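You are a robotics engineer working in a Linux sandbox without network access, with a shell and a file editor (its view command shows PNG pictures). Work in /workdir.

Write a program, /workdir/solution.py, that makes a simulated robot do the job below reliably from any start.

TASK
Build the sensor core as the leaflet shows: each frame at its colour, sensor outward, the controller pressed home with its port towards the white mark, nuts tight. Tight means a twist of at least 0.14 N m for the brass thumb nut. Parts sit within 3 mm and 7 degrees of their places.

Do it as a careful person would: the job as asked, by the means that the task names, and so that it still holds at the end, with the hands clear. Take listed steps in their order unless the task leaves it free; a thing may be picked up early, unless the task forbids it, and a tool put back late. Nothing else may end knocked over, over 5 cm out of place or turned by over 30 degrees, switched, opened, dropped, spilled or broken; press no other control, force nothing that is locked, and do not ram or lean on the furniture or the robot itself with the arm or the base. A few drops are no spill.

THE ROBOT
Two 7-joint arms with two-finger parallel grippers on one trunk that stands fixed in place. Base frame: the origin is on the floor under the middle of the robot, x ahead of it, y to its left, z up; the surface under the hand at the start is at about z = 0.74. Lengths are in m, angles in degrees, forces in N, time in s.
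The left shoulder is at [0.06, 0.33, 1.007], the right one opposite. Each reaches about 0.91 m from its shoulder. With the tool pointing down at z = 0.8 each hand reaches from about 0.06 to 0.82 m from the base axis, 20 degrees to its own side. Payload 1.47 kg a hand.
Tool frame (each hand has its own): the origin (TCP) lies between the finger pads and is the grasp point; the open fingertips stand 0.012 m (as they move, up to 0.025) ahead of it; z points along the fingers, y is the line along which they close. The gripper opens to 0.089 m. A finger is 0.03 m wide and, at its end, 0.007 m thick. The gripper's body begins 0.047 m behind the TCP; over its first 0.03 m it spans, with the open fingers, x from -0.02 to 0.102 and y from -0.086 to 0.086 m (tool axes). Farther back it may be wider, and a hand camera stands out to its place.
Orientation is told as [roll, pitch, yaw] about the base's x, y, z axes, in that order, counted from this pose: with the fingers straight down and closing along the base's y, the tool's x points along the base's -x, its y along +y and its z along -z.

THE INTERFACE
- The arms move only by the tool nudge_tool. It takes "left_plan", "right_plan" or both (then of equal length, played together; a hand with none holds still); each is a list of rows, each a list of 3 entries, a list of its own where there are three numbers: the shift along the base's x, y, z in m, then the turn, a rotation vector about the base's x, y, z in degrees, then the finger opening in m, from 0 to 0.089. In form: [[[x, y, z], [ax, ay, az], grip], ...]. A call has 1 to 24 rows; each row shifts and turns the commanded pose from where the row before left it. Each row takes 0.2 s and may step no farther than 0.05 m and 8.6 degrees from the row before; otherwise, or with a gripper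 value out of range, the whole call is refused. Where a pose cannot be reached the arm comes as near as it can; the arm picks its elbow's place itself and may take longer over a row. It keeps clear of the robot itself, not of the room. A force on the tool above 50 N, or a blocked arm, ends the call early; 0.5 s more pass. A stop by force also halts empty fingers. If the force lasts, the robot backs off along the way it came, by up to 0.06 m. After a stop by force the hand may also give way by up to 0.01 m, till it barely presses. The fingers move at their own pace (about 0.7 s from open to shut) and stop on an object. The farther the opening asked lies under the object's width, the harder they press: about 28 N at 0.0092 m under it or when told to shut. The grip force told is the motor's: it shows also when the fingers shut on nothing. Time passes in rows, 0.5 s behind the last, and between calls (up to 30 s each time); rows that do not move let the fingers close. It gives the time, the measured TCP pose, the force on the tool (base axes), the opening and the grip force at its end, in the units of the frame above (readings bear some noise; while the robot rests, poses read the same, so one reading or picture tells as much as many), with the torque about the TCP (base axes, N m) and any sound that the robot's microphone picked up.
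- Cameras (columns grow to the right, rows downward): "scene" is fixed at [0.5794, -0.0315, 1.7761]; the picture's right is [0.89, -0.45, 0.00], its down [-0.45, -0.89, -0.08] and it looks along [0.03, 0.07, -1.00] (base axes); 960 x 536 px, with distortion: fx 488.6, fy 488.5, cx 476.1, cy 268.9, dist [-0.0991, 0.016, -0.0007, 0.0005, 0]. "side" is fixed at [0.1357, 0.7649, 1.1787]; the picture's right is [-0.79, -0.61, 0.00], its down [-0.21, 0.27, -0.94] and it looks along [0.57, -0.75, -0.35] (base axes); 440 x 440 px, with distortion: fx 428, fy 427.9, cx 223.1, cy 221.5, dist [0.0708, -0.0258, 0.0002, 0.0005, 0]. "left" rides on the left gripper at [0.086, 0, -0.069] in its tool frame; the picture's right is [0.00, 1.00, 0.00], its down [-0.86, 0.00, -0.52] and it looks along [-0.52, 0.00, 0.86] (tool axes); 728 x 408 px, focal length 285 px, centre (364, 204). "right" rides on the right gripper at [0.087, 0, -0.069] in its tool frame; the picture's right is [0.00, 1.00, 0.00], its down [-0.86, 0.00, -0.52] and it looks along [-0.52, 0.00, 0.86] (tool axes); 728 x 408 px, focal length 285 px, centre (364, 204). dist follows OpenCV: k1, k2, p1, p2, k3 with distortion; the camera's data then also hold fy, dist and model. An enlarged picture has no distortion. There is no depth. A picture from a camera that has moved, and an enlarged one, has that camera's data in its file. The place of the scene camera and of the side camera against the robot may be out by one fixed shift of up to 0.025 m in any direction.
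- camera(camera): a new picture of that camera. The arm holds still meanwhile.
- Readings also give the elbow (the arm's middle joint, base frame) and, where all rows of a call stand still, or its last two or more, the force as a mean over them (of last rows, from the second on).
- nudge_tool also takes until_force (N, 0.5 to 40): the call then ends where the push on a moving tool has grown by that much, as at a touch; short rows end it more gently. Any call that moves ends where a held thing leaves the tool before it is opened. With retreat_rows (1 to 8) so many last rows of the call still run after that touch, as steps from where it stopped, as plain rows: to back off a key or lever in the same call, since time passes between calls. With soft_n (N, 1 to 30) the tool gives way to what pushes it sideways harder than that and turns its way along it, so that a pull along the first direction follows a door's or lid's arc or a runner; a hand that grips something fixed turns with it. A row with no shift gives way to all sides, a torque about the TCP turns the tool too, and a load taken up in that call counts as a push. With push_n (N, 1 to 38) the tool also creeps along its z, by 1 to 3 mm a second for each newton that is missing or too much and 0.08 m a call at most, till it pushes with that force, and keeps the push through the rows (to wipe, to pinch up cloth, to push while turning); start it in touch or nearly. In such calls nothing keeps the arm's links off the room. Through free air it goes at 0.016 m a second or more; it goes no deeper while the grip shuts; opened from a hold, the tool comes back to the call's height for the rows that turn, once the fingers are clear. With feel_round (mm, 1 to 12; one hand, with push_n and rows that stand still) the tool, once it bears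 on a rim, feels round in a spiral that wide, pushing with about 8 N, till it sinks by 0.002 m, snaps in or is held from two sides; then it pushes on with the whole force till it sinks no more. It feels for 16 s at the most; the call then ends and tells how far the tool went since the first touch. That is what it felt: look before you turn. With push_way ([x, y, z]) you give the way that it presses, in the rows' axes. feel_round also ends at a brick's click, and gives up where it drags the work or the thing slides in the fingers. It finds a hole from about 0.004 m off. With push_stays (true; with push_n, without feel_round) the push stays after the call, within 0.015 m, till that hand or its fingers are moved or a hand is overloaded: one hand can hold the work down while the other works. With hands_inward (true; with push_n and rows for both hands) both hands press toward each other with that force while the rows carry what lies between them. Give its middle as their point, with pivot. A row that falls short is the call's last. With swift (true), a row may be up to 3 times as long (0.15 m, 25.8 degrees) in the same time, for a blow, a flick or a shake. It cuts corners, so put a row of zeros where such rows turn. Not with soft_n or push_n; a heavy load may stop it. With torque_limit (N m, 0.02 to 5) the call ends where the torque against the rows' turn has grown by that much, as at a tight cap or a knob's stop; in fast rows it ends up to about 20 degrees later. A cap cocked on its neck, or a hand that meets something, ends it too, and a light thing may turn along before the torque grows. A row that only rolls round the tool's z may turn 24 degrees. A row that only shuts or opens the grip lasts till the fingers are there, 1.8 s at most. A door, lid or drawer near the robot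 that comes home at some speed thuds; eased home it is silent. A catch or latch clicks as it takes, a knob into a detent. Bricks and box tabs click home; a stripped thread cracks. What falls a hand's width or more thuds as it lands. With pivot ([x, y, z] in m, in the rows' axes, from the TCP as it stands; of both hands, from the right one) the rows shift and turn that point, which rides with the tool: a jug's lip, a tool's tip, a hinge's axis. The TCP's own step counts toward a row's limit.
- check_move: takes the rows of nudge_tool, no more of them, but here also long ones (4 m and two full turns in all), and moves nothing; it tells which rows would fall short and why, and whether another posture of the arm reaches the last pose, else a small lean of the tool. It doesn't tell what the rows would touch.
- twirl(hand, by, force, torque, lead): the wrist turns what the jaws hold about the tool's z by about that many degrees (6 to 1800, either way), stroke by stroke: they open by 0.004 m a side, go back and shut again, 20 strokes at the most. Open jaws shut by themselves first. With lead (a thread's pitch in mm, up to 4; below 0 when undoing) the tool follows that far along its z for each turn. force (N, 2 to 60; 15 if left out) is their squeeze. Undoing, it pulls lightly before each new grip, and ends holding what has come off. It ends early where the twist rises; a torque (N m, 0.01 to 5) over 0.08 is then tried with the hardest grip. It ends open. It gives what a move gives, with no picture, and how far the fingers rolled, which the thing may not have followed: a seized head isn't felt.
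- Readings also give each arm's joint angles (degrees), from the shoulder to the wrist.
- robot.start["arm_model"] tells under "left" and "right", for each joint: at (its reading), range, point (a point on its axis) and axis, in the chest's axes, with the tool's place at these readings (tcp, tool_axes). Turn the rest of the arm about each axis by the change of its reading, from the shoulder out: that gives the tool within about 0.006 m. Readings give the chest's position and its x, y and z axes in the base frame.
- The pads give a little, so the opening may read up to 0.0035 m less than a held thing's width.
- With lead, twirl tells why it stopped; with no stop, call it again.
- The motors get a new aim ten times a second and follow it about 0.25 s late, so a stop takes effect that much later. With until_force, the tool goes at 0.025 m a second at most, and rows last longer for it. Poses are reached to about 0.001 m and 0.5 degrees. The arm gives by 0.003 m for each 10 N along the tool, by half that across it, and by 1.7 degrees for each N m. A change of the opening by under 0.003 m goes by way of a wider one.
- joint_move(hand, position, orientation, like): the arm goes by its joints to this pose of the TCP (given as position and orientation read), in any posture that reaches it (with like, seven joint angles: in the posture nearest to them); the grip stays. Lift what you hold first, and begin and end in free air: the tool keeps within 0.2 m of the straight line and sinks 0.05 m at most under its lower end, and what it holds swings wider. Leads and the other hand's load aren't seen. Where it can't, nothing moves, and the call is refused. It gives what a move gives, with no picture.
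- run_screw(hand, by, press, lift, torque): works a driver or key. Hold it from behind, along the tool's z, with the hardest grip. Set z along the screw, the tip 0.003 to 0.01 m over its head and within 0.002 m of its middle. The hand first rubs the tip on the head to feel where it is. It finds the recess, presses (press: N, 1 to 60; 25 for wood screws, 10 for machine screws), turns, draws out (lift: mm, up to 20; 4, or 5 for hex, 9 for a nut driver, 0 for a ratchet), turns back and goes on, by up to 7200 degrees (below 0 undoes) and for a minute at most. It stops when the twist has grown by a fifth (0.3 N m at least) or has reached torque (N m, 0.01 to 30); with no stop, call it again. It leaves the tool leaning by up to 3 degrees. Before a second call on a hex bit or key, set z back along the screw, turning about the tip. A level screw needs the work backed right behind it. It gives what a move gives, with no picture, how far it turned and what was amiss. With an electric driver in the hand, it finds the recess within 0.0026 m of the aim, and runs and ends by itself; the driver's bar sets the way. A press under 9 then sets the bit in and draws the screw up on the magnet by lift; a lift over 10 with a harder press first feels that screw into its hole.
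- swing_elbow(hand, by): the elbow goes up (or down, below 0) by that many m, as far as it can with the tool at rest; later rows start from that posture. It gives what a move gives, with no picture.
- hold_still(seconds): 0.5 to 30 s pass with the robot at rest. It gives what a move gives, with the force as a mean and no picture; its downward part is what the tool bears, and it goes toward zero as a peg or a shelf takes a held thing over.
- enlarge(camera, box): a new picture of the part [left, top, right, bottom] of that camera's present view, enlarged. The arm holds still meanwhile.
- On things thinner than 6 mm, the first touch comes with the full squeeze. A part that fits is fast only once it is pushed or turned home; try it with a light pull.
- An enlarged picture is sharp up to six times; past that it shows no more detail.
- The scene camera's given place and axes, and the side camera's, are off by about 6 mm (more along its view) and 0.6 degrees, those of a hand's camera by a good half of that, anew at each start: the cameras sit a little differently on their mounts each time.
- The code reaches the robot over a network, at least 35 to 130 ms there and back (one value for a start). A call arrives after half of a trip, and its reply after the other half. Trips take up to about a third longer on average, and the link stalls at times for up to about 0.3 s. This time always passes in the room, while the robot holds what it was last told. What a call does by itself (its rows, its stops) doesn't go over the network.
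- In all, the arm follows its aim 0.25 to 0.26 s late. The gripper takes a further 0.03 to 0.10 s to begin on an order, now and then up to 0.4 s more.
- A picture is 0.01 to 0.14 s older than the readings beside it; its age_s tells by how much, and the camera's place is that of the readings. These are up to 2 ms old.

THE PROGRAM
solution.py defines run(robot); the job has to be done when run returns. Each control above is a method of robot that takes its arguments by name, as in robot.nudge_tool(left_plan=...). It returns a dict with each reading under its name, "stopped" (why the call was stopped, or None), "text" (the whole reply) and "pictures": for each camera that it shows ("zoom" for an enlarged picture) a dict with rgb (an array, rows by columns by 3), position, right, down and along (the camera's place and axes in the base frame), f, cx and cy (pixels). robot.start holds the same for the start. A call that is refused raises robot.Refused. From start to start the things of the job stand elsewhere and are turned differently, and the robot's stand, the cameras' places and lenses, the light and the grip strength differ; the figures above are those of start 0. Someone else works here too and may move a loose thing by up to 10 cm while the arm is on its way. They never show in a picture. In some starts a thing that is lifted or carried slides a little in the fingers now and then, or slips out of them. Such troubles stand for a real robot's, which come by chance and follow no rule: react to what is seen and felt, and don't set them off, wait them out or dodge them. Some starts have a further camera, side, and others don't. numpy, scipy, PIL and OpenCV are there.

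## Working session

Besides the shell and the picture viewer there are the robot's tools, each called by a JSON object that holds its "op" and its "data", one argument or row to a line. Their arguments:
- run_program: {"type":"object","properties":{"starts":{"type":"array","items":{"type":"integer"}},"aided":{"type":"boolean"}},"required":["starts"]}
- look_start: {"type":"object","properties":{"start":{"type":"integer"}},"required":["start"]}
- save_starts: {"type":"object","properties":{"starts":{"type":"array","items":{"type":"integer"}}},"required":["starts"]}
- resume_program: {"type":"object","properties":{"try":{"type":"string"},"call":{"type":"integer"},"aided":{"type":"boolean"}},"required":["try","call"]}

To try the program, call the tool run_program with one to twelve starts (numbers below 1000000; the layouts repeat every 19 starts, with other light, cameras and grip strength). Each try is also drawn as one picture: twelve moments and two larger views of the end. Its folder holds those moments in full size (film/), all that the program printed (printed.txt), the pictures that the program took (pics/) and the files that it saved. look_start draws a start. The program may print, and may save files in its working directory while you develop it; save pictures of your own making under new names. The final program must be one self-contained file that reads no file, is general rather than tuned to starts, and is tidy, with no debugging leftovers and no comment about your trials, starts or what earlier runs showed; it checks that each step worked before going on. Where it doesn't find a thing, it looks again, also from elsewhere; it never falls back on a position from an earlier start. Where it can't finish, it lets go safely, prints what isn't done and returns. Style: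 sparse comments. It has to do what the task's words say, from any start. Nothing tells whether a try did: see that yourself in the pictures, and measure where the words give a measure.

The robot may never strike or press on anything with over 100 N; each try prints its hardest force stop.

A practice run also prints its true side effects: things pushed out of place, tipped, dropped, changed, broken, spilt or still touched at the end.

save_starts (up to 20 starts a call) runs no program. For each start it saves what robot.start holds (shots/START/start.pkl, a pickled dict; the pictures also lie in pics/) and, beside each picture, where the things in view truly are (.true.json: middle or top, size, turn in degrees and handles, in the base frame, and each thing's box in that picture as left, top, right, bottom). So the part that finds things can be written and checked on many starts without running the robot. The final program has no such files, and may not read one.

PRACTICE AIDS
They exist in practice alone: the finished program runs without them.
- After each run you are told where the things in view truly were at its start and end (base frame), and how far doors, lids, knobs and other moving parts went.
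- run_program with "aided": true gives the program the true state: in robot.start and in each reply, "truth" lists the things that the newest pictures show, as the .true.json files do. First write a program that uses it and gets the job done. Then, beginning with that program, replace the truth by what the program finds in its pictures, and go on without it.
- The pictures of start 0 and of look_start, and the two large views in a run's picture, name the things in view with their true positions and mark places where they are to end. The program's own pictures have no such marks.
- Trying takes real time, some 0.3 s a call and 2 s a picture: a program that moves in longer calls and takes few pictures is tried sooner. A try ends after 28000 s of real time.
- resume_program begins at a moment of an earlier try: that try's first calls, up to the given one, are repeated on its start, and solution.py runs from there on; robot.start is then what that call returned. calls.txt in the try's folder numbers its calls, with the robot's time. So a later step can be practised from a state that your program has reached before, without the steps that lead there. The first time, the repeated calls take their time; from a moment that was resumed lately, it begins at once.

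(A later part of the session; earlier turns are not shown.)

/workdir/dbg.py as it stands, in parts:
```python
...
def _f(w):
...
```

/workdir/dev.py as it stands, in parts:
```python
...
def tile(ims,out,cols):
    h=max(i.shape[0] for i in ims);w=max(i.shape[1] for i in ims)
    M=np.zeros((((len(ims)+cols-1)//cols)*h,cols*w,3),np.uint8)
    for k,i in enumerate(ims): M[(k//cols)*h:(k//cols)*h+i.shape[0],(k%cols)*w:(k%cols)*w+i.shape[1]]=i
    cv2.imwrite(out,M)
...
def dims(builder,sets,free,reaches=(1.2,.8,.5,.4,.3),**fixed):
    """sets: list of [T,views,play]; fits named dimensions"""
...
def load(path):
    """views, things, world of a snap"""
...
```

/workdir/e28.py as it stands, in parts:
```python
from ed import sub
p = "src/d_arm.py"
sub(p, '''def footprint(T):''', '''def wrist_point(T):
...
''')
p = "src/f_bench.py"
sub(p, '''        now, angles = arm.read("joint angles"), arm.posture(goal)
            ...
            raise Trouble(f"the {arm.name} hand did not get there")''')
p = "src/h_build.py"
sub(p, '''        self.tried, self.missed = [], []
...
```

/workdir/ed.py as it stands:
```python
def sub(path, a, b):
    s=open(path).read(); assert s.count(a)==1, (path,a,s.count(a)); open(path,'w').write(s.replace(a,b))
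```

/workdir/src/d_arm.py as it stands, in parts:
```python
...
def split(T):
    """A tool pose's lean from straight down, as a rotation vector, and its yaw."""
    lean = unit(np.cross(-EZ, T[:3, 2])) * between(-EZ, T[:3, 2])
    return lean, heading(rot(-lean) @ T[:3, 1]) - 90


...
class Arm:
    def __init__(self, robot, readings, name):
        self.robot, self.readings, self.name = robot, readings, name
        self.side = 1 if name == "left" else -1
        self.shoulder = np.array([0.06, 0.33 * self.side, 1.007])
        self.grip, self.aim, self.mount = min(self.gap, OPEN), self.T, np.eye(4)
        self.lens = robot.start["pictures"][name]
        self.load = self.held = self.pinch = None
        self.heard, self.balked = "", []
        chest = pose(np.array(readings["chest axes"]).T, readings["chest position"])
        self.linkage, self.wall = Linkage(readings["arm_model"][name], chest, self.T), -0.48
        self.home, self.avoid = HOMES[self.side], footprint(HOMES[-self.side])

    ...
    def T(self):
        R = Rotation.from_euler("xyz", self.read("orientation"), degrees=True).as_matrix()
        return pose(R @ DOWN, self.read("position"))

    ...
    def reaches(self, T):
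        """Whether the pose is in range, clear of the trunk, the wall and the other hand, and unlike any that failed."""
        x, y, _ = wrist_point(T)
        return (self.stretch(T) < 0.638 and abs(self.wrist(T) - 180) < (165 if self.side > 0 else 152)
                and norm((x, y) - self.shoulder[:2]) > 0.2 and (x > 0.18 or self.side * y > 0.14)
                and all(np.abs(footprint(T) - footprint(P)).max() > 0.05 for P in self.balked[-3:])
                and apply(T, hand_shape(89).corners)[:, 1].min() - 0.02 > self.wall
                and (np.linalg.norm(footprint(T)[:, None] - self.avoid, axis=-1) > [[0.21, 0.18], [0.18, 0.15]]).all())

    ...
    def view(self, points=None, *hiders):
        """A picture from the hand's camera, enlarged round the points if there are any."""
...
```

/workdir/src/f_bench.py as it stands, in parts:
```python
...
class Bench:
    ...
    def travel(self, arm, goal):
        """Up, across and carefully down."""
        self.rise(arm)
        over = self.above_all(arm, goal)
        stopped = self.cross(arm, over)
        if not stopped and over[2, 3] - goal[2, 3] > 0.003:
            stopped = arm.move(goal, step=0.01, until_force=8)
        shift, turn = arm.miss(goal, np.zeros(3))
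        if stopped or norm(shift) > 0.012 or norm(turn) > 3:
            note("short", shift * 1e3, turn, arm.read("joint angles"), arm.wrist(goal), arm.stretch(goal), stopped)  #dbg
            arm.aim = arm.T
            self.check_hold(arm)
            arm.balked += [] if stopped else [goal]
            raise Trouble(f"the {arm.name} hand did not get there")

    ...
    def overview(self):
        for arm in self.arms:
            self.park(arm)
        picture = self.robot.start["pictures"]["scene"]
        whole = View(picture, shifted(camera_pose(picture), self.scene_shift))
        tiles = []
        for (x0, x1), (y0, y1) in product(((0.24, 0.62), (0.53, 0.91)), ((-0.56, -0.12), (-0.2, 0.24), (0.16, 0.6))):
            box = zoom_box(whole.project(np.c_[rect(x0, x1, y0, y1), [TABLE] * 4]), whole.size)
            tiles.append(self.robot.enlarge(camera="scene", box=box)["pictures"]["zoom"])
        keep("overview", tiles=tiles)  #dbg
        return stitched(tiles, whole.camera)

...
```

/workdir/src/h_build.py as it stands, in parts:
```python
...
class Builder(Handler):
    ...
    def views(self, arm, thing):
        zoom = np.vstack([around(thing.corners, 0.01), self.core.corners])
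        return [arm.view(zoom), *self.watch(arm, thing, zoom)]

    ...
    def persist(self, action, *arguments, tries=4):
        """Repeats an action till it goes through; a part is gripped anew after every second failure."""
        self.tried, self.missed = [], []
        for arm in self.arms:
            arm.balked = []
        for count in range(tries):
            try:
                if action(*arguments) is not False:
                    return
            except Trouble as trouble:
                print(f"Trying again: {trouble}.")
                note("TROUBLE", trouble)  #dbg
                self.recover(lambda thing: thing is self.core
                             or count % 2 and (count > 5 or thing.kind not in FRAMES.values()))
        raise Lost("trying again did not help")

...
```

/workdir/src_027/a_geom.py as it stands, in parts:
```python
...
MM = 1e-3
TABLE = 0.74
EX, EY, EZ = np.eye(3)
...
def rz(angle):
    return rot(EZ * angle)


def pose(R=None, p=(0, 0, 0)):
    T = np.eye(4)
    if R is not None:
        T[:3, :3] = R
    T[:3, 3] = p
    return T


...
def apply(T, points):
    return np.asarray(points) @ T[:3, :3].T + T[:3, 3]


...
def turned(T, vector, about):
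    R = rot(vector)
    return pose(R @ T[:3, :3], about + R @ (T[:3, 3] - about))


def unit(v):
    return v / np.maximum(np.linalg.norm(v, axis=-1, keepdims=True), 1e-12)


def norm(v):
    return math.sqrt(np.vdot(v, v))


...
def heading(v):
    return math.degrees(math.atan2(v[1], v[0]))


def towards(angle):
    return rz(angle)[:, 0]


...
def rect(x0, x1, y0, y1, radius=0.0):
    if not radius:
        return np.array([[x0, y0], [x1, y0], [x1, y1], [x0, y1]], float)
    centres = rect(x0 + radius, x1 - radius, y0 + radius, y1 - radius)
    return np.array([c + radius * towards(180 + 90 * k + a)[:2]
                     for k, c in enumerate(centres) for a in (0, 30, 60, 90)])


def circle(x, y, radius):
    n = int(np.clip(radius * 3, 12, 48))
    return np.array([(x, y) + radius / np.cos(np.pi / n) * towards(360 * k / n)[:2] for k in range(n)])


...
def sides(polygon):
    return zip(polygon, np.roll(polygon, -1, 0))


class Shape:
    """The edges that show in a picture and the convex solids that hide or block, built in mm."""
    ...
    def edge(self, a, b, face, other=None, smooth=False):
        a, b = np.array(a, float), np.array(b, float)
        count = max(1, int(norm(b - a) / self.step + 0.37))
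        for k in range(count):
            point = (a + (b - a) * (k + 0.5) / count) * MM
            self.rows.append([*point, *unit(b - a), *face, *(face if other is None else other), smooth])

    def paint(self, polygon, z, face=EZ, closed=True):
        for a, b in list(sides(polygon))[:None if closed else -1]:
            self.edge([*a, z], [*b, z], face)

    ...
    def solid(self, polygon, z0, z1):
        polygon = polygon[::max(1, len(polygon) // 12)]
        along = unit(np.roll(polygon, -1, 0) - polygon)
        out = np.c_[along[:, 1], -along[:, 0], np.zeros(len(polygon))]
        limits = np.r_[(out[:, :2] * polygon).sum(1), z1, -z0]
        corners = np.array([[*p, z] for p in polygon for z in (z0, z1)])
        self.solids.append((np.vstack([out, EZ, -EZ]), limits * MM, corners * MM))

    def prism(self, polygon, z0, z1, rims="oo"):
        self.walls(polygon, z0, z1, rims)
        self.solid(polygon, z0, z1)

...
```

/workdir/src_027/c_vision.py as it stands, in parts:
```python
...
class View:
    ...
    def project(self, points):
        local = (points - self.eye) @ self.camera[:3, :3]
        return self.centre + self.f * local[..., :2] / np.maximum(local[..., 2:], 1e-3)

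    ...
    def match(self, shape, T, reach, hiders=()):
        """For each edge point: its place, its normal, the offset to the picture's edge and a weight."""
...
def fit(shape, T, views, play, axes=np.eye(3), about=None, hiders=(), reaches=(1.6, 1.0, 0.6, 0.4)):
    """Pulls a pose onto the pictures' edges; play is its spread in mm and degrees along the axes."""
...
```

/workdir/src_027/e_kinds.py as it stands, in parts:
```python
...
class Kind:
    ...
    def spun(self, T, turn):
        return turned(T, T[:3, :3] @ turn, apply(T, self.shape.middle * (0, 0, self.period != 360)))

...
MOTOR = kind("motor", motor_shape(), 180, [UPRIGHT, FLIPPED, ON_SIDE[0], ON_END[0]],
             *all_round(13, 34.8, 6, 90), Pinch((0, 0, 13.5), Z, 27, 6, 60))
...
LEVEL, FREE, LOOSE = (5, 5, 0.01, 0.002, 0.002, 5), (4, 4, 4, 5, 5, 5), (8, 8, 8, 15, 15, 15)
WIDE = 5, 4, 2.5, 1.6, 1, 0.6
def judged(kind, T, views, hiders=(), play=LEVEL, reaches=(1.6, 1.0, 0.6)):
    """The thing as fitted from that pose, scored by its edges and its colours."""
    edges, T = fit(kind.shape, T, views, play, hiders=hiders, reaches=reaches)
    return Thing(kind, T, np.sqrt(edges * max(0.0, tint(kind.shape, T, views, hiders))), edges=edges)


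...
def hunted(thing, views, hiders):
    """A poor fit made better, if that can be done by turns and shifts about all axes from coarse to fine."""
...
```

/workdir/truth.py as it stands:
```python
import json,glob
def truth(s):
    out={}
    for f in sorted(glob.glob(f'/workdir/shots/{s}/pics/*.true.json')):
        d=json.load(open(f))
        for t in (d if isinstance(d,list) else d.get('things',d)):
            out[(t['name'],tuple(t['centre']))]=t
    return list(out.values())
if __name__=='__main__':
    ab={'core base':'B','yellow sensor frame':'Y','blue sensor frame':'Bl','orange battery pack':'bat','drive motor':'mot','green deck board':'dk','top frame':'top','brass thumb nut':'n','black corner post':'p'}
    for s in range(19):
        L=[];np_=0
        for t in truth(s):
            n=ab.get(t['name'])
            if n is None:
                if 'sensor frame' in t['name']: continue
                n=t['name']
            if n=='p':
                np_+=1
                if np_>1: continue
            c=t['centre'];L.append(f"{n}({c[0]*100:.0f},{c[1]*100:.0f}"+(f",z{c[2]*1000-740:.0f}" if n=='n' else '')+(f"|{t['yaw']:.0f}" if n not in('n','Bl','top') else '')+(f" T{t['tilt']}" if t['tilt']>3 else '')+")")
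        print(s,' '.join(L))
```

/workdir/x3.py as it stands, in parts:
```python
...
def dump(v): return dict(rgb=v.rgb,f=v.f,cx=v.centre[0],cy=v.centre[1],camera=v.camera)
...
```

```bash
cd /workdir && cat > e29.py <<'E'
from ed import sub
sub("src/d_arm.py", "self.balked[-3:]", "self.balked")
sub("src/f_bench.py", "arm.balked += [] if stopped else [goal]", "arm.balked.append(goal)")
sub("src/h_build.py", '''        for arm in self.arms:
            arm.balked = []
        for count in range(tries):
''', '''        for count in range(tries):
            for arm in self.arms if count % 8 == 0 else ():
                arm.balked = []
''')
E
python3 e29.py && ./mk; cat t52.py; cat dev.py; ./lg 026_start5 | grep -n "motor" | cut -c1-210 | head -60
```

```text
unused ['os']
from dev import *
from dev import _f
import multiprocessing as mp,sys,io,contextlib
class S(Bench):
    def __init__(s,world,views): s.things=world;s.core=world[0];s.phantoms=[];s.views=views;s.doubts=0
    def nearest(s,p): return type('A',(),dict(shoulder=np.array([.06,.33*np.sign(p[1]),1]),side=1))
    def look(s,*a,**k): return s.views[1]
def job(p):
    views,(th,),world=load(f'runs/{p}_close.pkl')
    me=min((t for t in world if t.kind is th.kind and not t.seated),key=lambda t:norm(t.middle-th.middle));me.fallen=True
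    b=S(world,views);t0=time.time();o=io.StringIO()
    me.T=pose(p=(*th.middle[:2],TABLE+.01))
    with contextlib.redirect_stdout(o):
        G=sorted((g for g in b.landings(me,views[0]) if g.score>.25 and norm((g.middle-th.middle)[:2])<.04),key=lambda g:-g.score)
        if not G: return f'{p} no guess',[]
        r=b.examine(me,views[0],G)
    return f"{p} was {_f(th)} now {_f(r)} e{r.edges:.2f} sure {sure(r)} {'tumbled' if 'tumbling' in o.getvalue() else ''} {time.time()-t0:.0f}s",[draw(v,[r.body],size=(160,140)) for v in views]
if __name__=='__main__':
  ims=[]
  with mp.Pool(2) as P:
    for o,r in P.imap(job,sys.argv[1:]): print(o,flush=True);ims+=r
  tile(ims,'v/a.jpg',8)
import glob,pickle,inspect,time
for f in sorted(glob.glob('/workdir/src/[a-y]_*.py')): exec(compile(open(f).read(),f,'exec'))
exec(open('/workdir/dbg.py').read())
def note(*w): print(*map(_f,w))
def snap(*a): pass
np.set_printoptions(suppress=True,linewidth=170,precision=3)
def given(pic,off=0):
    u,_,vt=np.linalg.svd(np.array([pic['right'],pic['down'],pic['along']]).T)
    return pose(u@vt,np.array(pic['position'])-off)
def draw(view,items,crop=True,scale=1,hiders=(),size=None):
    im=(255*(view.rgb[...,::-1]/255.)**.7).astype(np.uint8);us=[]
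    for sh,T in items:
        _,u,n,_=view.outline(sh,T,hiders);us.append(u)
    U=np.vstack(us) if us else np.zeros((0,2))
    x0=y0=0
    if crop and len(U):
        x0,y0=np.maximum(U.min(0)-25,0).astype(int);x1,y1=(U.max(0)+25).astype(int);im=im[y0:y1,x0:x1]
    if size: scale=min(size[0]/im.shape[1],size[1]/im.shape[0])
    im=cv2.resize(im,None,fx=scale,fy=scale,interpolation=cv2.INTER_CUBIC)
    for p in U: cv2.circle(im,tuple((((p-[x0,y0])*scale-.5)*16).astype(int)),16,(255,0,255),-1,cv2.LINE_AA,4)
    return im
def tile(ims,out,cols):
    h=max(i.shape[0] for i in ims);w=max(i.shape[1] for i in ims)
    M=np.zeros((((len(ims)+cols-1)//cols)*h,cols*w,3),np.uint8)
    for k,i in enumerate(ims): M[(k//cols)*h:(k//cols)*h+i.shape[0],(k%cols)*w:(k%cols)*w+i.shape[1]]=i
    cv2.imwrite(out,M)
def show(T): return f"{np.round(T[:3,3]*1e3,2)} yaw {heading(T[:3,0]):.2f} z {np.round(T[:3,2],3)}"
def dims(builder,sets,free,reaches=(1.2,.8,.5,.4,.3),**fixed):
    """sets: list of [T,views,play]; fits named dimensions"""
    par={k:v.default for k,v in inspect.signature(builder).parameters.items()};par.update(fixed);p0=dict(par)
    for reach in np.array(reaches)*MM:
        sh=builder(**par);D=[(builder(**{**par,k:par[k]+1e-4}).table[:,:3]-sh.table[:,:3])/1e-4 for k in free]
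        rows=[];ns=len(sets)
        for i,(T,views,play) in enumerate(sets):
            for v in views:
                P,N,o,w=v.match(sh,T,reach);loc=apply(inv(T),P)
                ix=((loc[:,None]-sh.table[None,:,:3])**2).sum(-1).argmin(1)
                J=np.zeros((len(P),6*ns));J[:,6*i:6*i+6]=twist_rows(P,N,T[:3,3],np.eye(3))
                rows.append(np.c_[J,np.array([((d[ix]@T[:3,:3].T)*N).sum(1) for d in D]).T,o,w])
        rows=np.vstack(rows)
        st=np.r_[np.concatenate([1/(np.array(s[2],float)*[MM,MM,MM,1,1,1])**2 for s in sets]),np.ones(len(free))*.25]
        x=robust_solve(rows[:,:-2],rows[:,-2],rows[:,-1],reach,st,np.r_[np.zeros(6*ns),[par[k]-p0[k] for k in free]])
        for i,s in enumerate(sets): s[0]=twisted(s[0],x[6*i:6*i+6],s[0][:3,3],np.eye(3))
        for k,d in zip(free,x[6*ns:]): par[k]+=d
    print(builder.__name__,{k:round(float(par[k]),2) for k in free})
    return builder(**par),par
def V(d): return View(d,d['camera'].copy())
def multi(pairs,views,reaches=(5,3,2,1.2,.8,.5)):
    """mount calibration from several level things"""
    n=len(pairs);st=1/np.array([0.02,0.02,0.002,0.5,0.5,10]*n+[.005]*3+[.6]*3)**2
    g=[v.camera for v in views];x=np.zeros(6*n+6);now=[T for _,T in pairs]
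    for reach in np.array(reaches)*MM:
        rows=[]
        for i,(sh,T) in enumerate(pairs):
            for v in views:
                P,N,o,w=v.match(sh,now[i],reach,[(pairs[j][0],now[j]) for j in range(n) if j!=i])
                J=np.zeros((len(P),6*n));J[:,6*i:6*i+6]=twist_rows(P,N,T[:3,3],np.eye(3))
                rows.append(np.c_[J,-twist_rows(P,N,v.eye,v.camera[:3,:3]),o,w])
        rows=np.vstack(rows);x=x+robust_solve(rows[:,:-2],rows[:,-2],rows[:,-1],reach,st,x)
        now=[twisted(T,x[6*i:6*i+6],T[:3,3],np.eye(3)) for i,(_,T) in enumerate(pairs)];m=pose(rot(x[-3:]),x[-6:-3])
        for v,c in zip(views,g): v.camera=c@m
    return m,now
from truth import truth
def scene_view(s):
    p=pickle.load(open(f'/workdir/shots/{s}/start.pkl','rb'))['pictures']['scene']
    K=np.array([[p['f'],0,p['cx']-.5],[0,p.get('fy',p['f']),p['cy']-.5],[0,0,1]])
    K2=np.array([[2*p['f'],0,2*p['cx']-.5],[0,2*p['f'],2*p['cy']-.5],[0,0,1]]);h,w=p['rgb'].shape[:2]
    m=cv2.initUndistortRectifyMap(K,np.array(p.get('dist',[0]*5),float),None,K2,(2*w,2*h),cv2.CV_32FC1)
    return View(dict(rgb=cv2.remap(p['rgb'],*m,cv2.INTER_CUBIC),f=2*p['f'],cx=2*p['cx'],cy=2*p['cy']),given(p))
def true_pose(t):
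    c=np.array(t['centre'])*1e3;n=t['name']
    if 'sensor' in n: return n.split()[0],at(*c,t['yaw'])@pose(rot(EX*90))
    k={'core base':'base','black corner post':'post','orange battery pack':'battery','drive motor':'motor','green deck board':'deck','top frame':'top','brass thumb nut':'nut'}[n]
    return k,at(c[0],c[1],t['foot_top_z'][0]*1e3,t['yaw'])
def load(path):
    """views, things, world of a snap"""
    d=pickle.load(open(path,'rb'));views=[]
    for v in d['views']:
        hid=[]
        for solids,T in v['hiders']:
            s=Shape();s.solids=solids;hid.append((s,T))
        views.append(View(dict(rgb=cv2.imdecode(v['jpg'],1),f=v['f'],cx=v['cx'],cy=v['cy']),v['camera'],hid))
    K={k.name:k for k in [BASE,BATTERY,MOTOR,DECK,CONTROLLER,POSTS,TOP,NUT,STAND,RACK,*FRAMES.values()]}
    return views,[Thing(K[n],T) for n,T in d['things']],[Thing(K[n],T,0.6,m,s) for n,T,s,m in d['world']]
import json
def pic(path):
    d=json.load(open(path.replace('.png','.json')));d['rgb']=cv2.imread(path)[...,::-1].copy()
    return View(d,given(d))
def anchor(view,shape,T,hiders=()):
    """corrects a view's camera so that the shape is at T"""
    _,P,_,_=None,None,None,None
    mid=apply(T,shape.middle)
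    f=sweep(shape,[turned(T,EZ*a,mid) for a in(-2,0,2)],[view],grid(.03,.0015),.0015,hiders,keep=3)
    s,P=max((fit(shape,P,[view],(9,9,9,2,2,2),hiders=hiders,reaches=(2.5,1.6,1,.6,.4,.3)) for _,P in f),key=lambda f:f[0])
    view.camera=T@inv(P)@view.camera
    return s
def ortho(view,T,x0,x1,y0,y1,z,ppm=12):
    x,y=np.meshgrid(np.arange(x0,x1,1/ppm),np.arange(y1,y0,-1/ppm))
    u=view.project(apply(T,np.stack([x,y,np.full_like(x,z)],-1)*MM))
    im=cv2.remap(view.rgb,(u-.5).astype(np.float32),None,cv2.INTER_CUBIC)
    im=(255*(im[...,::-1]/255.)**.55).astype(np.uint8)
    for a in range(int(np.ceil(x0/5))*5,int(x1),5):
        c=int((a-x0)*ppm);cv2.line(im,(c,0),(c,8),(0,255,255));cv2.putText(im,str(a),(c-8,20),0,.35,(0,255,255))
    for a in range(int(np.ceil(y0/5))*5,int(y1),5):
        c=int((y1-a)*ppm);cv2.line(im,(0,c),(8,c),(0,255,255));cv2.putText(im,str(a),(10,c+4),0,.35,(0,255,255))
    return im
6:5 #8 noticed <motor (731.5,200.1,740.0|160.2) s0.69>
146:555 #335 [real 310 cpu 64] ==== step motor
148:575 #349 located <motor (738.0,209.8,739.8|159.3 t0.6) s0.73> 0.83 from [<motor (737.8,209.9,740.0|159.4) s0.67>] was <motor (742.3,212.6,740.0|160.2) s0.69>
158:604 #367 TROUBLE the motor slipped out of the fingers
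161:619 #382 tumbling <motor (408.9,-52.5,756.3|122.0 t110.9) s0.61> 0.48
162:619 #382 located <motor (408.6,-52.5,756.3|-96.5 t111.9) s0.61> 0.46 from [<motor (409.9,-37.3,757.4|101.8 t90.0) s0.52> <motor (409.4,-51.9,757.4|111.0 t90.0) s0.47> <motor (409.7,-37.2,757.4|21.7 t90.0) s
166:645 #388 tumbling <motor (406.2,-51.7,761.2|161.2 t105.6) s0.52> 0.36
167:645 #388 located <motor (408.8,-52.0,758.5|106.7 t115.0) s0.55> 0.39 from [<motor (412.3,-57.5,757.4|16.6 t90.0) s0.34> <motor (425.5,-55.7,740.0|99.6) s0.33>] was <motor (462.0,-92.0,750.0|0.0) s1.00>
172:668 #394 tumbling <motor (410.0,-51.7,757.7|114.0 t117.8) s0.61> 0.5
173:668 #394 located <motor (408.9,-51.8,758.0|-15.6 t113.0) s0.62> 0.53 from [<motor (409.0,-51.1,757.4|-164.3 t90.0) s0.55> <motor (409.5,-52.1,757.4|-152.6 t90.0) s0.54> <motor (409.5,-52.1,757.4|104.2 t90.0
176:695 #401 tumbling <motor (628.8,124.5,749.9|128.6 t83.0) s0.65> 0.56
177:695 #401 located <motor (628.8,124.5,749.9|128.6 t83.0) s0.65> 0.56 from [<motor (625.9,124.9,757.4|133.1 t90.0) s0.50> <motor (626.0,125.3,757.4|42.8 t90.0) s0.46> <motor (639.8,131.2,767.6|34.1 t180.0) s0
179:710 #404 tumbling <motor (499.3,320.8,747.8|8.2 t76.3) s0.31> 0.27
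180:710 #404 located <motor (497.7,288.5,785.4|55.1 t69.2) s0.30> 0.28 from [<motor (495.9,317.3,757.4|8.3 t90.0) s0.41>] was <motor (577.4,184.1,740.0|159.3 t0.1) s1.00>
183:710 #404 TROUBLE the motor cannot be gripped where it lies
187:744 #420 tumbling <motor (427.0,-46.5,756.2|107.4 t90.3) s0.52> 0.47
188:744 #420 located <motor (426.9,-46.9,755.3|-83.3 t88.4) s0.54> 0.49 from [<motor (424.9,-44.5,757.4|-55.8 t90.0) s0.47> <motor (428.3,-47.3,757.4|174.6 t90.0) s0.45> <motor (406.7,-54.4,757.4|13.6 t90.0) s0
192:769 #426 tumbling <motor (418.1,-41.6,759.0|-1.9 t133.4) s0.54> 0.33
193:769 #426 located <motor (426.9,-46.4,755.9|106.3 t88.1) s0.66> 0.55 from [<motor (423.7,-47.6,757.4|2.8 t90.0) s0.31> <motor (422.5,-60.1,767.6|101.7 t180.0) s0.31> <motor (423.7,-47.6,757.4|-94.4 t90.0) s0
197:794 #432 tumbling <motor (427.1,-46.5,755.7|110.5 t88.8) s0.57> 0.51
198:794 #432 located <motor (427.1,-46.5,755.7|110.5 t88.8) s0.57> 0.51 from [<motor (428.2,-45.9,757.4|-177.3 t90.0) s0.53> <motor (427.5,-45.4,757.4|-73.3 t90.0) s0.50> <motor (421.8,-42.7,757.4|-163.4 t90.0)
201:820 #438 tumbling <motor (426.9,-46.2,756.5|-71.4 t89.5) s0.51> 0.47
202:820 #438 located <motor (426.9,-46.3,756.5|106.8 t89.3) s0.51> 0.48 from [<motor (409.1,-53.2,756.3|-96.7 t111.9) s0.66> <motor (426.5,-45.2,757.4|-63.0 t90.0) s0.47> <motor (415.0,-49.4,767.6|159.0 t180.0)
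204:839 #441 tumbling <motor (524.2,-166.5,768.8|99.1 t179.8) s0.39> 0.3
205:839 #441 located <motor (518.6,-141.9,779.7|-15.4 t84.6) s0.35> 0.24 from [<motor (521.2,-156.1,767.6|99.0 t180.0) s0.47>] was <motor (408.6,-52.5,756.3|-96.5 t111.9) s0.61>
207:858 #444 located <motor (513.6,-76.6,778.9|128.1 t87.1) s0.20> 0.25 from [<motor (521.0,-86.5,757.4|127.4 t90.0) s0.34>] was <motor (408.6,-52.5,756.3|-96.5 t111.9) s0.61>
223:925 #481 located <motor (379.0,-39.0,738.7|-169.7 t1.4) s0.63> 0.68 from [<motor (379.7,-39.5,740.0|-169.9) s0.63> <motor (396.1,-39.5,757.4|-87.8 t90.0) s0.52> <motor (396.0,-39.6,757.4|178.8 t90.0) s0.50>
234:964 #499 TROUBLE the motor slipped out of the fingers
239:985 #520 tumbling <motor (436.1,156.7,762.5|48.2 t172.5) s0.37> 0.37
240:985 #520 located <motor (436.1,156.7,762.5|48.2 t172.5) s0.37> 0.37 from [<motor (437.2,157.5,767.6|45.0 t180.0) s0.40> <motor (435.4,156.5,757.4|118.0 t90.0) s0.34> <motor (442.0,159.5,740.0|22.8) s0.32>] 
242:1001 #523 located <motor (421.8,121.1,817.1|-144.0 t91.3) s0.21> 0.29 from [<motor (420.9,134.2,790.0|36.9) s0.28> <motor (431.1,123.1,807.4|-134.9 t90.0) s0.26>] was <motor (417.0,132.0,750.0|0.0) s1.00>
244:1004 #526 located <motor (406.4,99.7,757.8|-143.3 t90.6) s0.28> 0.53 from [<motor (404.3,98.1,757.4|-142.8 t90.0) s0.28>] was <motor (417.0,132.0,750.0|0.0) s1.00>
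248:1013 #532 located <motor (367.9,108.5,772.3|92.6 t79.3) s0.20> 0.34 from [<motor (366.5,103.3,782.4|137.6 t90.0) s0.41> <motor (373.4,111.5,757.4|135.7 t90.0) s0.38> <motor (366.2,103.4,782.4|42.1 t90.0) s0
251:1022 #538 located <motor (486.2,100.8,781.7|-145.7 t89.7) s0.27> 0.35 from [<motor (502.4,109.7,757.4|-149.7 t90.0) s0.27>] was <motor (389.2,62.5,740.0|-169.5 t0.1) s1.00>
253:1026 #545 noticed <motor (521.0,-256.3,757.4|-39.2 t90.0) s0.50>
255:1037 #551 located <motor (514.2,-228.7,779.2|-144.7 t90.2) s0.38> 0.36 from [<motor (506.0,-234.4,757.4|-144.7 t90.0) s0.66> <motor (512.0,-230.2,757.4|-145.0 t90.0) s0.64> <motor (502.8,-224.2,757.4|36.0 t
257:1040 #554 located <motor (502.9,-181.9,739.6|5.7 t89.5) s0.38> 0.68 from [<motor (509.6,-181.6,757.4|92.6 t90.0) s0.58> <motor (510.7,-171.2,767.6|177.0 t180.0) s0.41> <motor (510.3,-154.6,757.4|0.0 t90.0) 
259:1048 #557 noticed <motor (532.6,-244.7,757.4|62.2 t90.0) s0.62>
261:1059 #563 located <motor (480.8,-212.5,778.5|150.1 t89.1) s0.25> 0.26 from [<motor (469.4,-205.8,757.4|149.9 t90.0) s0.71> <motor (484.0,-182.5,757.4|-120.4 t90.0) s0.37> <motor (472.0,-195.5,767.6|131.8 t1
264:1062 #566 located <motor (466.9,-121.5,746.9|160.4 t143.2) s0.31> 0.39 from [<motor (476.3,-131.7,767.6|144.3 t180.0) s0.56> <motor (470.4,-125.8,740.0|124.3) s0.31>] was <motor (532.6,-244.7,757.4|62.2 t90
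266:1066 #569 located <motor (514.9,-212.7,723.5|163.8 t23.5) s0.47> 0.43 from [<motor (498.3,-220.9,757.4|141.5 t90.0) s0.36> <motor (520.8,-223.9,740.0|-176.8) s0.32> <motor (520.2,-234.6,757.4|68.0 t90.0) s0
268:1075 #572 noticed <motor (527.7,-176.2,757.4|-152.0 t90.0) s0.58>
270:1085 #578 located <motor (524.4,-175.2,766.1|73.5 t171.8) s0.44> 0.36 from [<motor (518.9,-183.8,757.4|150.8 t90.0) s0.70> <motor (516.5,-182.4,757.4|-106.4 t90.0) s0.67> <motor (519.8,-172.3,767.6|35.6 t18
272:1089 #581 located <motor (520.0,-106.1,786.5|-107.2 t88.4) s0.30> 0.23 from [<motor (531.2,-108.7,757.4|76.3 t90.0) s0.29>] was <motor (527.7,-176.2,757.4|-152.0 t90.0) s0.58>
274:1093 #584 located <motor (670.7,-157.7,777.0|167.8 t152.7) s0.27> 0.35 from [<motor (656.9,-144.6,767.6|155.6 t180.0) s0.28>] was <motor (527.7,-176.2,757.4|-152.0 t90.0) s0.58>
276:1111 #595 noticed <motor (503.2,-117.2,757.4|156.3 t90.0) s0.53>
278:1121 #601 located <motor (522.5,-201.8,757.5|-108.2 t91.0) s0.51> 0.54 from [<motor (520.3,-208.5,757.4|-107.7 t90.0) s0.77> <motor (493.8,-209.3,757.4|-9.4 t90.0) s0.61> <motor (507.9,-213.2,740.0|76.0) s0
280:1125 #604 located <motor (504.7,-80.1,761.3|69.2 t97.0) s0.10> 0.16 from [<motor (508.8,-75.9,757.4|75.4 t90.0) s0.44> <motor (502.8,-84.8,757.4|165.7 t90.0) s0.29>] was <motor (503.2,-117.2,757.4|156.3 t90
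282:1140 #611 noticed <motor (805.6,159.8,757.4|97.9 t90.0) s0.50>
284:1151 #617 located <motor (794.9,151.0,797.2|82.2 t174.4) s0.47> 0.36 from [<motor (817.0,160.2,767.6|90.6 t180.0) s0.57> <motor (800.9,157.8,757.4|93.3 t90.0) s0.44> <motor (814.3,149.5,767.6|146.3 t180.0) 
286:1159 #620 located <motor (832.9,145.6,763.5|8.0 t94.2) s0.44> 0.45 from [<motor (845.6,146.6,757.4|3.8 t90.0) s0.49> <motor (840.5,144.6,757.4|177.9 t90.0) s0.46> <motor (827.0,145.2,757.4|9.4 t90.0) s0.32>
288:1163 #623 noticed <motor (663.7,357.5,767.6|5.6 t180.0) s0.67>
290:1170 #629 located <motor (670.4,355.7,758.0|50.9 t170.1) s0.55> 0.43 from [<motor (666.8,353.4,767.6|11.0 t180.0) s0.61>] was <motor (663.7,357.5,767.6|5.6 t180.0) s0.67>
292:1181 #633 noticed <motor (551.2,-91.9,757.4|-109.7 t90.0) s0.54>
294:1192 #639 located <motor (522.1,-198.8,768.9|-113.0 t89.1) s0.50> 0.41 from [<motor (520.8,-203.2,757.4|-23.2 t90.0) s0.83> <motor (505.4,-215.3,740.0|162.3) s0.57> <motor (510.0,-202.9,767.6|-129.5 t180.0)
296:1195 #642 located <motor (518.2,-94.5,785.3|90.2 t160.6) s0.27> 0.29 from [<motor (514.6,-105.2,767.6|87.0 t180.0) s0.50>] was <motor (551.2,-91.9,757.4|-109.7 t90.0) s0.54>
298:1198 #645 located <motor (541.4,-68.7,781.3|-97.1 t92.0) s0.33> 0.27 from [<motor (532.5,-78.7,757.4|-106.5 t90.0) s0.36>] was <motor (551.2,-91.9,757.4|-109.7 t90.0) s0.54>
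300:1205 #648 noticed <motor (521.3,-218.2,767.6|-179.9 t180.0) s0.50>
302:1216 #654 located <motor (488.4,-215.5,738.7|-147.0 t152.2) s0.71> 0.66 from [<motor (495.4,-222.1,757.4|153.5 t90.0) s0.57> <motor (470.6,-209.6,757.4|153.4 t90.0) s0.55> <motor (470.7,-209.8,757.4|61.6 t9
305:1216 #654 TROUBLE the motor cannot be gripped where it lies
```

```bash
cd /workdir && grep -A1 "located <motor" runs/026_start5/log.txt | grep -v "^--" | paste - - | sed 's/from.*snap//' | cut -c1-120 | head -16; grep -A1 "located <motor" runs/02[3-5]*/log.txt | grep -v "^--" | paste - - | sed 's/from.*snap//' | grep -v " t[0-9]\.[0-9])" | grep " t" | cut -c1-150 | head; cat t53.py
```

```text
575 #349 located <motor (738.0,209.8,739.8|159.3 t0.6) s0.73> 0.83  k042_close
619 #382 located <motor (408.6,-52.5,756.3|-96.5 t111.9) s0.61> 0.46  k046_close
645 #388 located <motor (408.8,-52.0,758.5|106.7 t115.0) s0.55> 0.39  k048_close
668 #394 located <motor (408.9,-51.8,758.0|-15.6 t113.0) s0.62> 0.53  k050_close
695 #401 located <motor (628.8,124.5,749.9|128.6 t83.0) s0.65> 0.56  k052_close
710 #404 located <motor (497.7,288.5,785.4|55.1 t69.2) s0.30> 0.28  k053_close
744 #420 located <motor (426.9,-46.9,755.3|-83.3 t88.4) s0.54> 0.49  k056_close
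769 #426 located <motor (426.9,-46.4,755.9|106.3 t88.1) s0.66> 0.55  k058_close
794 #432 located <motor (427.1,-46.5,755.7|110.5 t88.8) s0.57> 0.51  k060_close
820 #438 located <motor (426.9,-46.3,756.5|106.8 t89.3) s0.51> 0.48  k062_close
839 #441 located <motor (518.6,-141.9,779.7|-15.4 t84.6) s0.35> 0.24  k063_close
858 #444 located <motor (513.6,-76.6,778.9|128.1 t87.1) s0.20> 0.25  k064_close
925 #481 located <motor (379.0,-39.0,738.7|-169.7 t1.4) s0.63> 0.68  k068_close
985 #520 located <motor (436.1,156.7,762.5|48.2 t172.5) s0.37> 0.37  k073_close
1001 #523 located <motor (421.8,121.1,817.1|-144.0 t91.3) s0.21> 0.29  k074_close
1004 #526 located <motor (406.4,99.7,757.8|-143.3 t90.6) s0.28> 0.53  k075_close
runs/025_start11/log.txt:385 #203 located <motor (554.9,53.7,757.4|36.2 t90.0) s0.60> 0.52  k024_close
runs/025_start11/log.txt:459 #232 located <motor (580.7,1.2,766.1|148.9 t178.2) s0.62> 0.64  k027_close
runs/025_start11/log.txt:466 #238 located <motor (581.0,1.3,765.9|152.6 t179.7) s0.63> 0.66  k029_close
runs/025_start11/log.txt:550 #266 located <motor (579.4,-4.4,757.8|-175.8 t91.2) s0.59> 0.56  k032_close
runs/025_start11/log.txt:560 #270 located <motor (647.8,-103.0,732.1|5.0 t81.3) s0.58> 0.5  k033_close
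runs/025_start11/log.txt:632 #298 located <motor (580.4,0.8,765.4|93.9 t178.6) s0.67> 0.67  k036_close
runs/025_start11/log.txt:710 #325 located <motor (561.6,26.0,757.5|4.0 t102.0) s0.56> 0.51  k039_close
runs/025_start11/log.txt:789 #351 located <motor (577.8,9.7,757.1|69.5 t90.6) s0.57> 0.58  k042_close
runs/025_start5/log.txt:1630 #620 located <motor (410.6,115.1,768.0|116.3 t153.0) s0.54> 0.47  k071_close
runs/025_start5/log.txt:1637 #623 located <motor (408.9,115.8,768.8|-131.5 t160.1) s0.52> 0.48  k072_close
from dev import *
from dev import _f
V=[load(f'runs/026_start5/k0{k}_close.pkl')[0] for k in (46,50,58,60)]
views=[v[1] for v in V]+[V[0][0],V[2][0]]
T=load('runs/026_start5/k058_close.pkl')[1][0].T
def cyl(r=17.4,h=18.):
    s=Shape(1.5);s.prism(circle(0,0,r),0,h);return s
sets=[[T,views,(5,5,5,5,5,5)]]
dims(cyl,sets,['r','h'],reaches=(2.5,2,1.2,.8,.5,.4))
T=sets[0][0];print(_f(T))
R=[judged(MOTOR,MOTOR.spun(T,EZ*a),views,(),FREE) for a in range(0,180,15)]
for r in R: print(_f(r),round(r.edges,2))
b=max(R,key=merit)
tile([draw(v,[b.body],size=(430,400)) for v in (views[0],views[2],views[4])],'v/a.jpg',3)
```

```bash
cd /workdir && cat > t56.py <<'E'
from dev import *
from dev import _f
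S = ["026_start5/k050", "026_start5/k058", "026_start5/k060", "025_start11/k024", "025_start11/k042", "025_start11/k029"]
def hitmap(view, shape, T, size=(310, 290)):
    pts, _, off, w = view.match(shape, T, 0.5 * MM)
    pixel = norm(apply(T, shape.middle) - view.eye) / view.f
    hit = w * np.exp(-(off / max(0.4 * MM, 1.3 * pixel)) ** 2)
    U = view.project(pts)
    im = (255 * (view.rgb[..., ::-1] / 255.) ** .45).astype(np.uint8)
    x0, y0 = np.maximum(U.min(0) - 14, 0).astype(int); x1, y1 = (U.max(0) + 14).astype(int); im = im[y0:y1, x0:x1]
    sc = min(size[0] / im.shape[1], size[1] / im.shape[0]); im = cv2.resize(im, None, fx=sc, fy=sc, interpolation=cv2.INTER_CUBIC)
    for p, h in zip(U, hit): cv2.circle(im, tuple((((p - [x0, y0]) * sc - .5) * 16).astype(int)), 16, (0, 255, 0) if h > .5 else (0, 0, 255), -1, cv2.LINE_AA, 4)
    return im
if __name__ == "__main__":
    ims, store = [], []
    for p in S:
        views, (th,), world = load(f"runs/{p}_close.pkl")
        opts = [judged(MOTOR, MOTOR.spun(P, EZ * a), views, (), FREE, WIDE[1:]) for P in (th.T, turned(th.T, th.T[:3, 0] * 180, th.middle)) for a in range(0, 180, 15)]
        b = max(opts, key=merit); print(p, _f(b), round(b.edges, 2)); store.append((p, b.T))
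        ims.append(hitmap(views[1], *b.body, (420, 380)))
    pickle.dump(store, open("motors.pkl", "wb"))
    tile(ims, "v/a.jpg", 3)
E
python3 t56.py
```

```text
026_start5/k050 <motor (408.9,-52.0,758.2|-73.3 t113.4) s0.42> 0.44
026_start5/k058 <motor (427.1,-46.4,756.1|-83.0 t87.8) s0.64> 0.51
026_start5/k060 <motor (428.0,-46.9,758.6|-78.0 t89.6) s0.61> 0.49
025_start11/k024 <motor (555.9,52.6,756.6|168.6 t88.3) s0.55> 0.51
025_start11/k042 <motor (577.7,9.7,757.0|38.3 t90.6) s0.69> 0.6
025_start11/k029 <motor (581.0,1.2,766.1|147.1 t179.1) s0.72> 0.67
```

View /workdir/v/a.jpg

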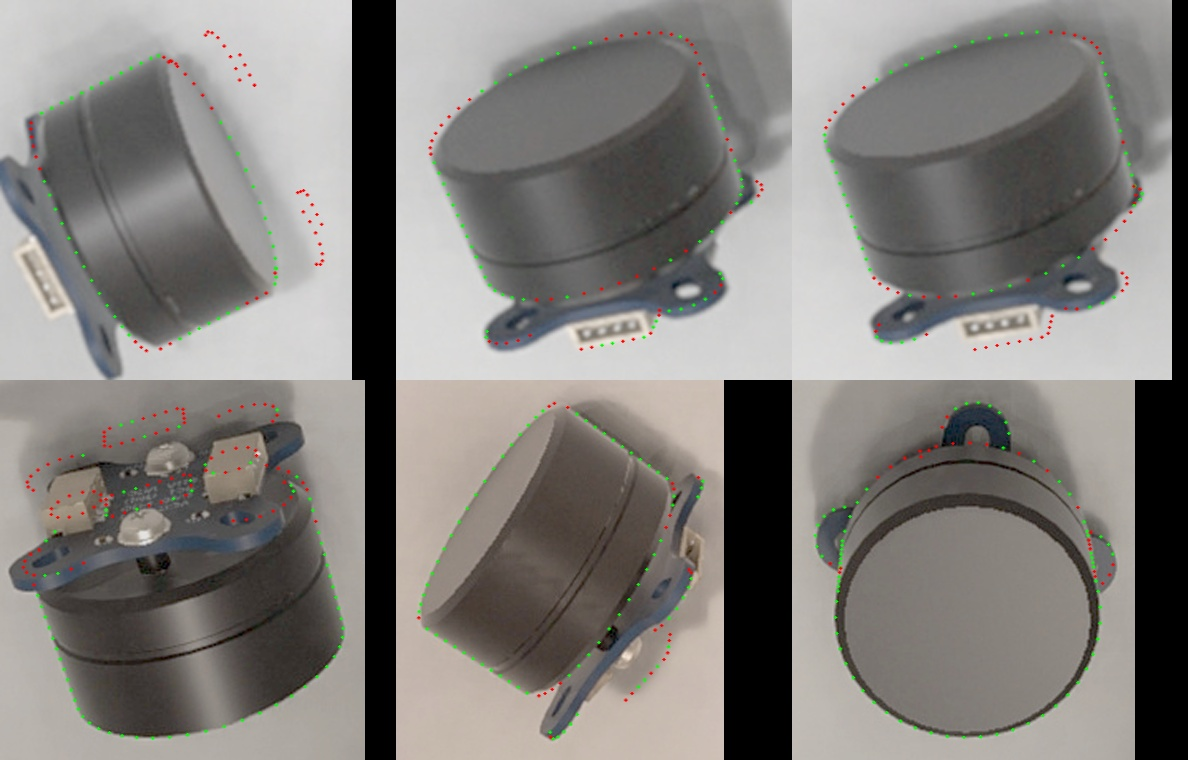

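```bash
cd /workdir && cat > t57.py <<'E'
from t56 import *
from dev import _f
def motor(r=17.4, z0=0.8, z1=1.8, rb=16.3, h=17.5, g=12.5, b0=22.6, b1=24.2, zc=27.6, ex=11.9, ey=11.5, er=4.7, c0=7.3, c1=13.1, cw=5.05, hr=1.6):
    s = Shape(1.5)
    ring = circle(0, 0, 17) / 17
    s.prism(ring * r, z1, h)
    s.paint(ring * rb, z0, -EZ)
    for a, b in sides(ring * r):
        s.edge([*a, g], [*b, g], unit(np.r_[a + b, 0]))
    s.solid(rect(-12.5, 12.5, -12.5, 12.5), b0, b1)
    for i in (-1, 1):
        s.prism(rect(*sorted((i * c0, i * c1)), -cw, cw), b1, zc, "-a")
        s.paint(circle(0, i * 9.6, 3.2), 24.7)
        for j in (-1, 1):
            ear = [(i * ex, j * ey) + er * towards(heading((i, j)) + a)[:2] for a in range(-90, 91, 20)]
            s.paint(np.array(ear), b1, closed=False)
            s.paint(np.array(ear), b0, -EZ, closed=False)
            s.solid(circle(i * ex, j * ey, 4.6), b0, b1)
    s.marks = MOTOR.shape.marks
    return s
if __name__ == "__main__":
    K = replace(MOTOR, shape=motor())
    sets = []
    for p, T in pickle.load(open("motors.pkl", "rb")):
        views, (th,), world = load(f"runs/{p}_close.pkl")
        mid = apply(T, EZ * 0.009)
        opts = [judged(K, K.spun(P, EZ * a), views, (), FREE, WIDE[2:]) for P in (T, turned(T, T[:3, 0] * 180, mid)) for a in range(0, 180, 10)]
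        b = max(opts, key=merit); print(p, _f(b), round(b.edges, 2))
        sets.append([b.T, views, FREE])
    n = len(sets)
    import subprocess
    for l in subprocess.getoutput("grep -A1 'located <motor' runs/026_start[345]?/log.txt | grep snap").split("\n")[:7]:
        views, (th,), world = load(l.split("/log")[0] + "/" + l.split()[-1] + ".pkl")
        T = pose(rz(heading(th.T[:3, 0])), (*th.T[:2, 3], TABLE))
        sets.append([T, views, LEVEL]); print(round(judged(MOTOR, T, views, (), FREE).edges, 2), end=" ")
    sh, par = dims(motor, sets, "r z0 z1 rb h g b0 b1 zc ex ey er c0 c1 cw".split())
    print([round(fit(sh, s[0], s[1], FREE)[0], 2) for s in sets])
    tile([hitmap(s[1][1], sh, s[0], (300, 280)) for s in sets[:8]], "v/a.jpg", 4)
E
python3 t57.py
```

```text
026_start5/k050 <motor (425.6,-50.1,749.7|54.1 t66.5) s0.49> 0.36
026_start5/k058 <motor (428.8,-46.5,758.8|-72.2 t90.5) s0.66> 0.54
026_start5/k060 <motor (428.6,-46.5,759.2|-62.3 t92.7) s0.62> 0.51
025_start11/k024 <motor (554.9,53.6,757.8|-143.8 t89.7) s0.66> 0.63
025_start11/k042 <motor (577.4,10.5,757.4|34.2 t91.5) s0.62> 0.51
025_start11/k029 <motor (581.1,1.6,767.7|146.6 t178.3) s0.73> 0.71
0.81 0.8 0.81 0.77 0.64 0.74 0.79 motor {'r': 17.27, 'z0': 0.78, 'z1': 1.18, 'rb': 16.19, 'h': 18.15, 'g': 12.48, 'b0': 23.05, 'b1': 23.75, 'zc': 27.3, 'ex': 11.82, 'ey': 11.43, 'er': 4.67, 'c0': 7.23, 'c1': 13.11, 'cw': 5.14}
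[np.float64(0.36), np.float64(0.59), np.float64(0.54), np.float64(0.59), np.float64(0.56), np.float64(0.73), np.float64(0.84), np.float64(0.78), np.float64(0.82), np.float64(0.79), np.float64(0.7), np.float64(0.76), np.float64(0.83)]
```

View /workdir/v/a.jpg

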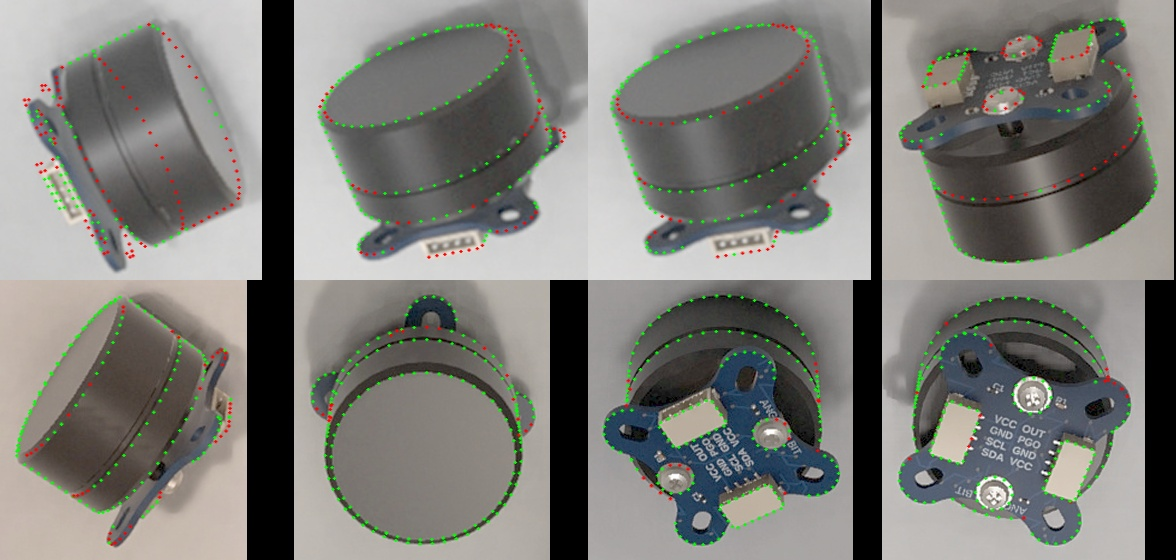

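```bash
cd /workdir && cat > t58.py <<'E'
from t57 import *
from dev import _f
import multiprocessing as mp
D = [(load(f"runs/{p}_close.pkl")[0], T) for p, T in pickle.load(open("motors.pkl", "rb"))]
def job(d):
    init = dict(z0=0, z1=1.1, h=17.4 - d / 2, g=12 - d / 3, b0=22 - d, b1=23.5 - d, zc=26.8 - d, r=17.3, rb=16.2)
    K = replace(MOTOR, shape=motor(**init)); sets = []
    for views, T in D:
        mid = apply(T, EZ * 0.009)
        opts = [judged(K, K.spun(P, EZ * a), views, (), FREE, WIDE[2:]) for P in (T, turned(T, T[:3, 0] * 180, mid)) for a in range(0, 180, 15)]
        opts.sort(key=merit); b = max((hunted(o, views, ()) for o in opts[-2:]), key=merit)
        sets.append([b.T, views, FREE])
    sh, par = dims(motor, sets, "r z1 rb h g b0 b1 zc".split(), reaches=(1.6, 1.2, 1, .8, .5, .4, .3), **init)
    print(d, [round(float(fit(sh, s[0], s[1], FREE)[0]), 2) for s in sets], [_f(s[0]) for s in sets])
    return [hitmap(s[1][1], sh, s[0], (210, 200)) for s in sets]
with mp.Pool(2) as P: tile(sum(P.map(job, (0, 1, 2)), []), "v/a.jpg", 6)
E
python3 t58.py
```

```text
motor {'r': 17.24, 'z1': 0.44, 'rb': 16.13, 'h': 17.51, 'g': 11.82, 'b0': 22.95, 'b1': 23.01, 'zc': 26.3}
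0 [0.4, 0.56, 0.58, 0.62, 0.53, 0.73] ['(409.0,-52.1,757.4|-72.5 t115.3)', '(428.3,-46.8,759.4|-74.5 t90.0)', '(428.0,-46.7,758.3|-73.3 t90.2)', '(555.7,52.6,757.6|-144.0 t89.4)', '(577.7,9.9,757.6|34.8 t91.7)', '(581.2,1.2,767.2|147.1 t179.2)']
motor {'r': 17.27, 'z1': 0.53, 'rb': 16.1, 'h': 17.37, 'g': 11.72, 'b0': 21.88, 'b1': 22.04, 'zc': 25.91}
1 [0.39, 0.62, 0.54, 0.54, 0.55, 0.73] ['(409.1,-52.1,757.6|-159.2 t115.7)', '(428.3,-46.8,759.5|106.3 t90.1)', '(428.1,-46.7,758.6|-74.4 t90.4)', '(556.0,52.3,756.8|-144.6 t85.5)', '(577.9,10.0,757.2|33.5 t91.4)', '(581.1,1.3,767.1|146.8 t178.9)']
motor {'r': 17.28, 'z1': 0.62, 'rb': 16.06, 'h': 17.4, 'g': 11.71, 'b0': 20.58, 'b1': 22.43, 'zc': 24.31}
2 [0.4, 0.55, 0.56, 0.52, 0.55, 0.66] ['(409.0,-52.1,757.5|-130.1 t115.7)', '(428.3,-46.8,759.4|-73.4 t90.3)', '(428.2,-46.7,758.6|-74.6 t90.4)', '(555.7,52.9,756.8|-144.8 t87.2)', '(577.9,9.8,757.5|34.4 t92.2)', '(581.1,1.2,767.1|35.2 t179.2)']
```

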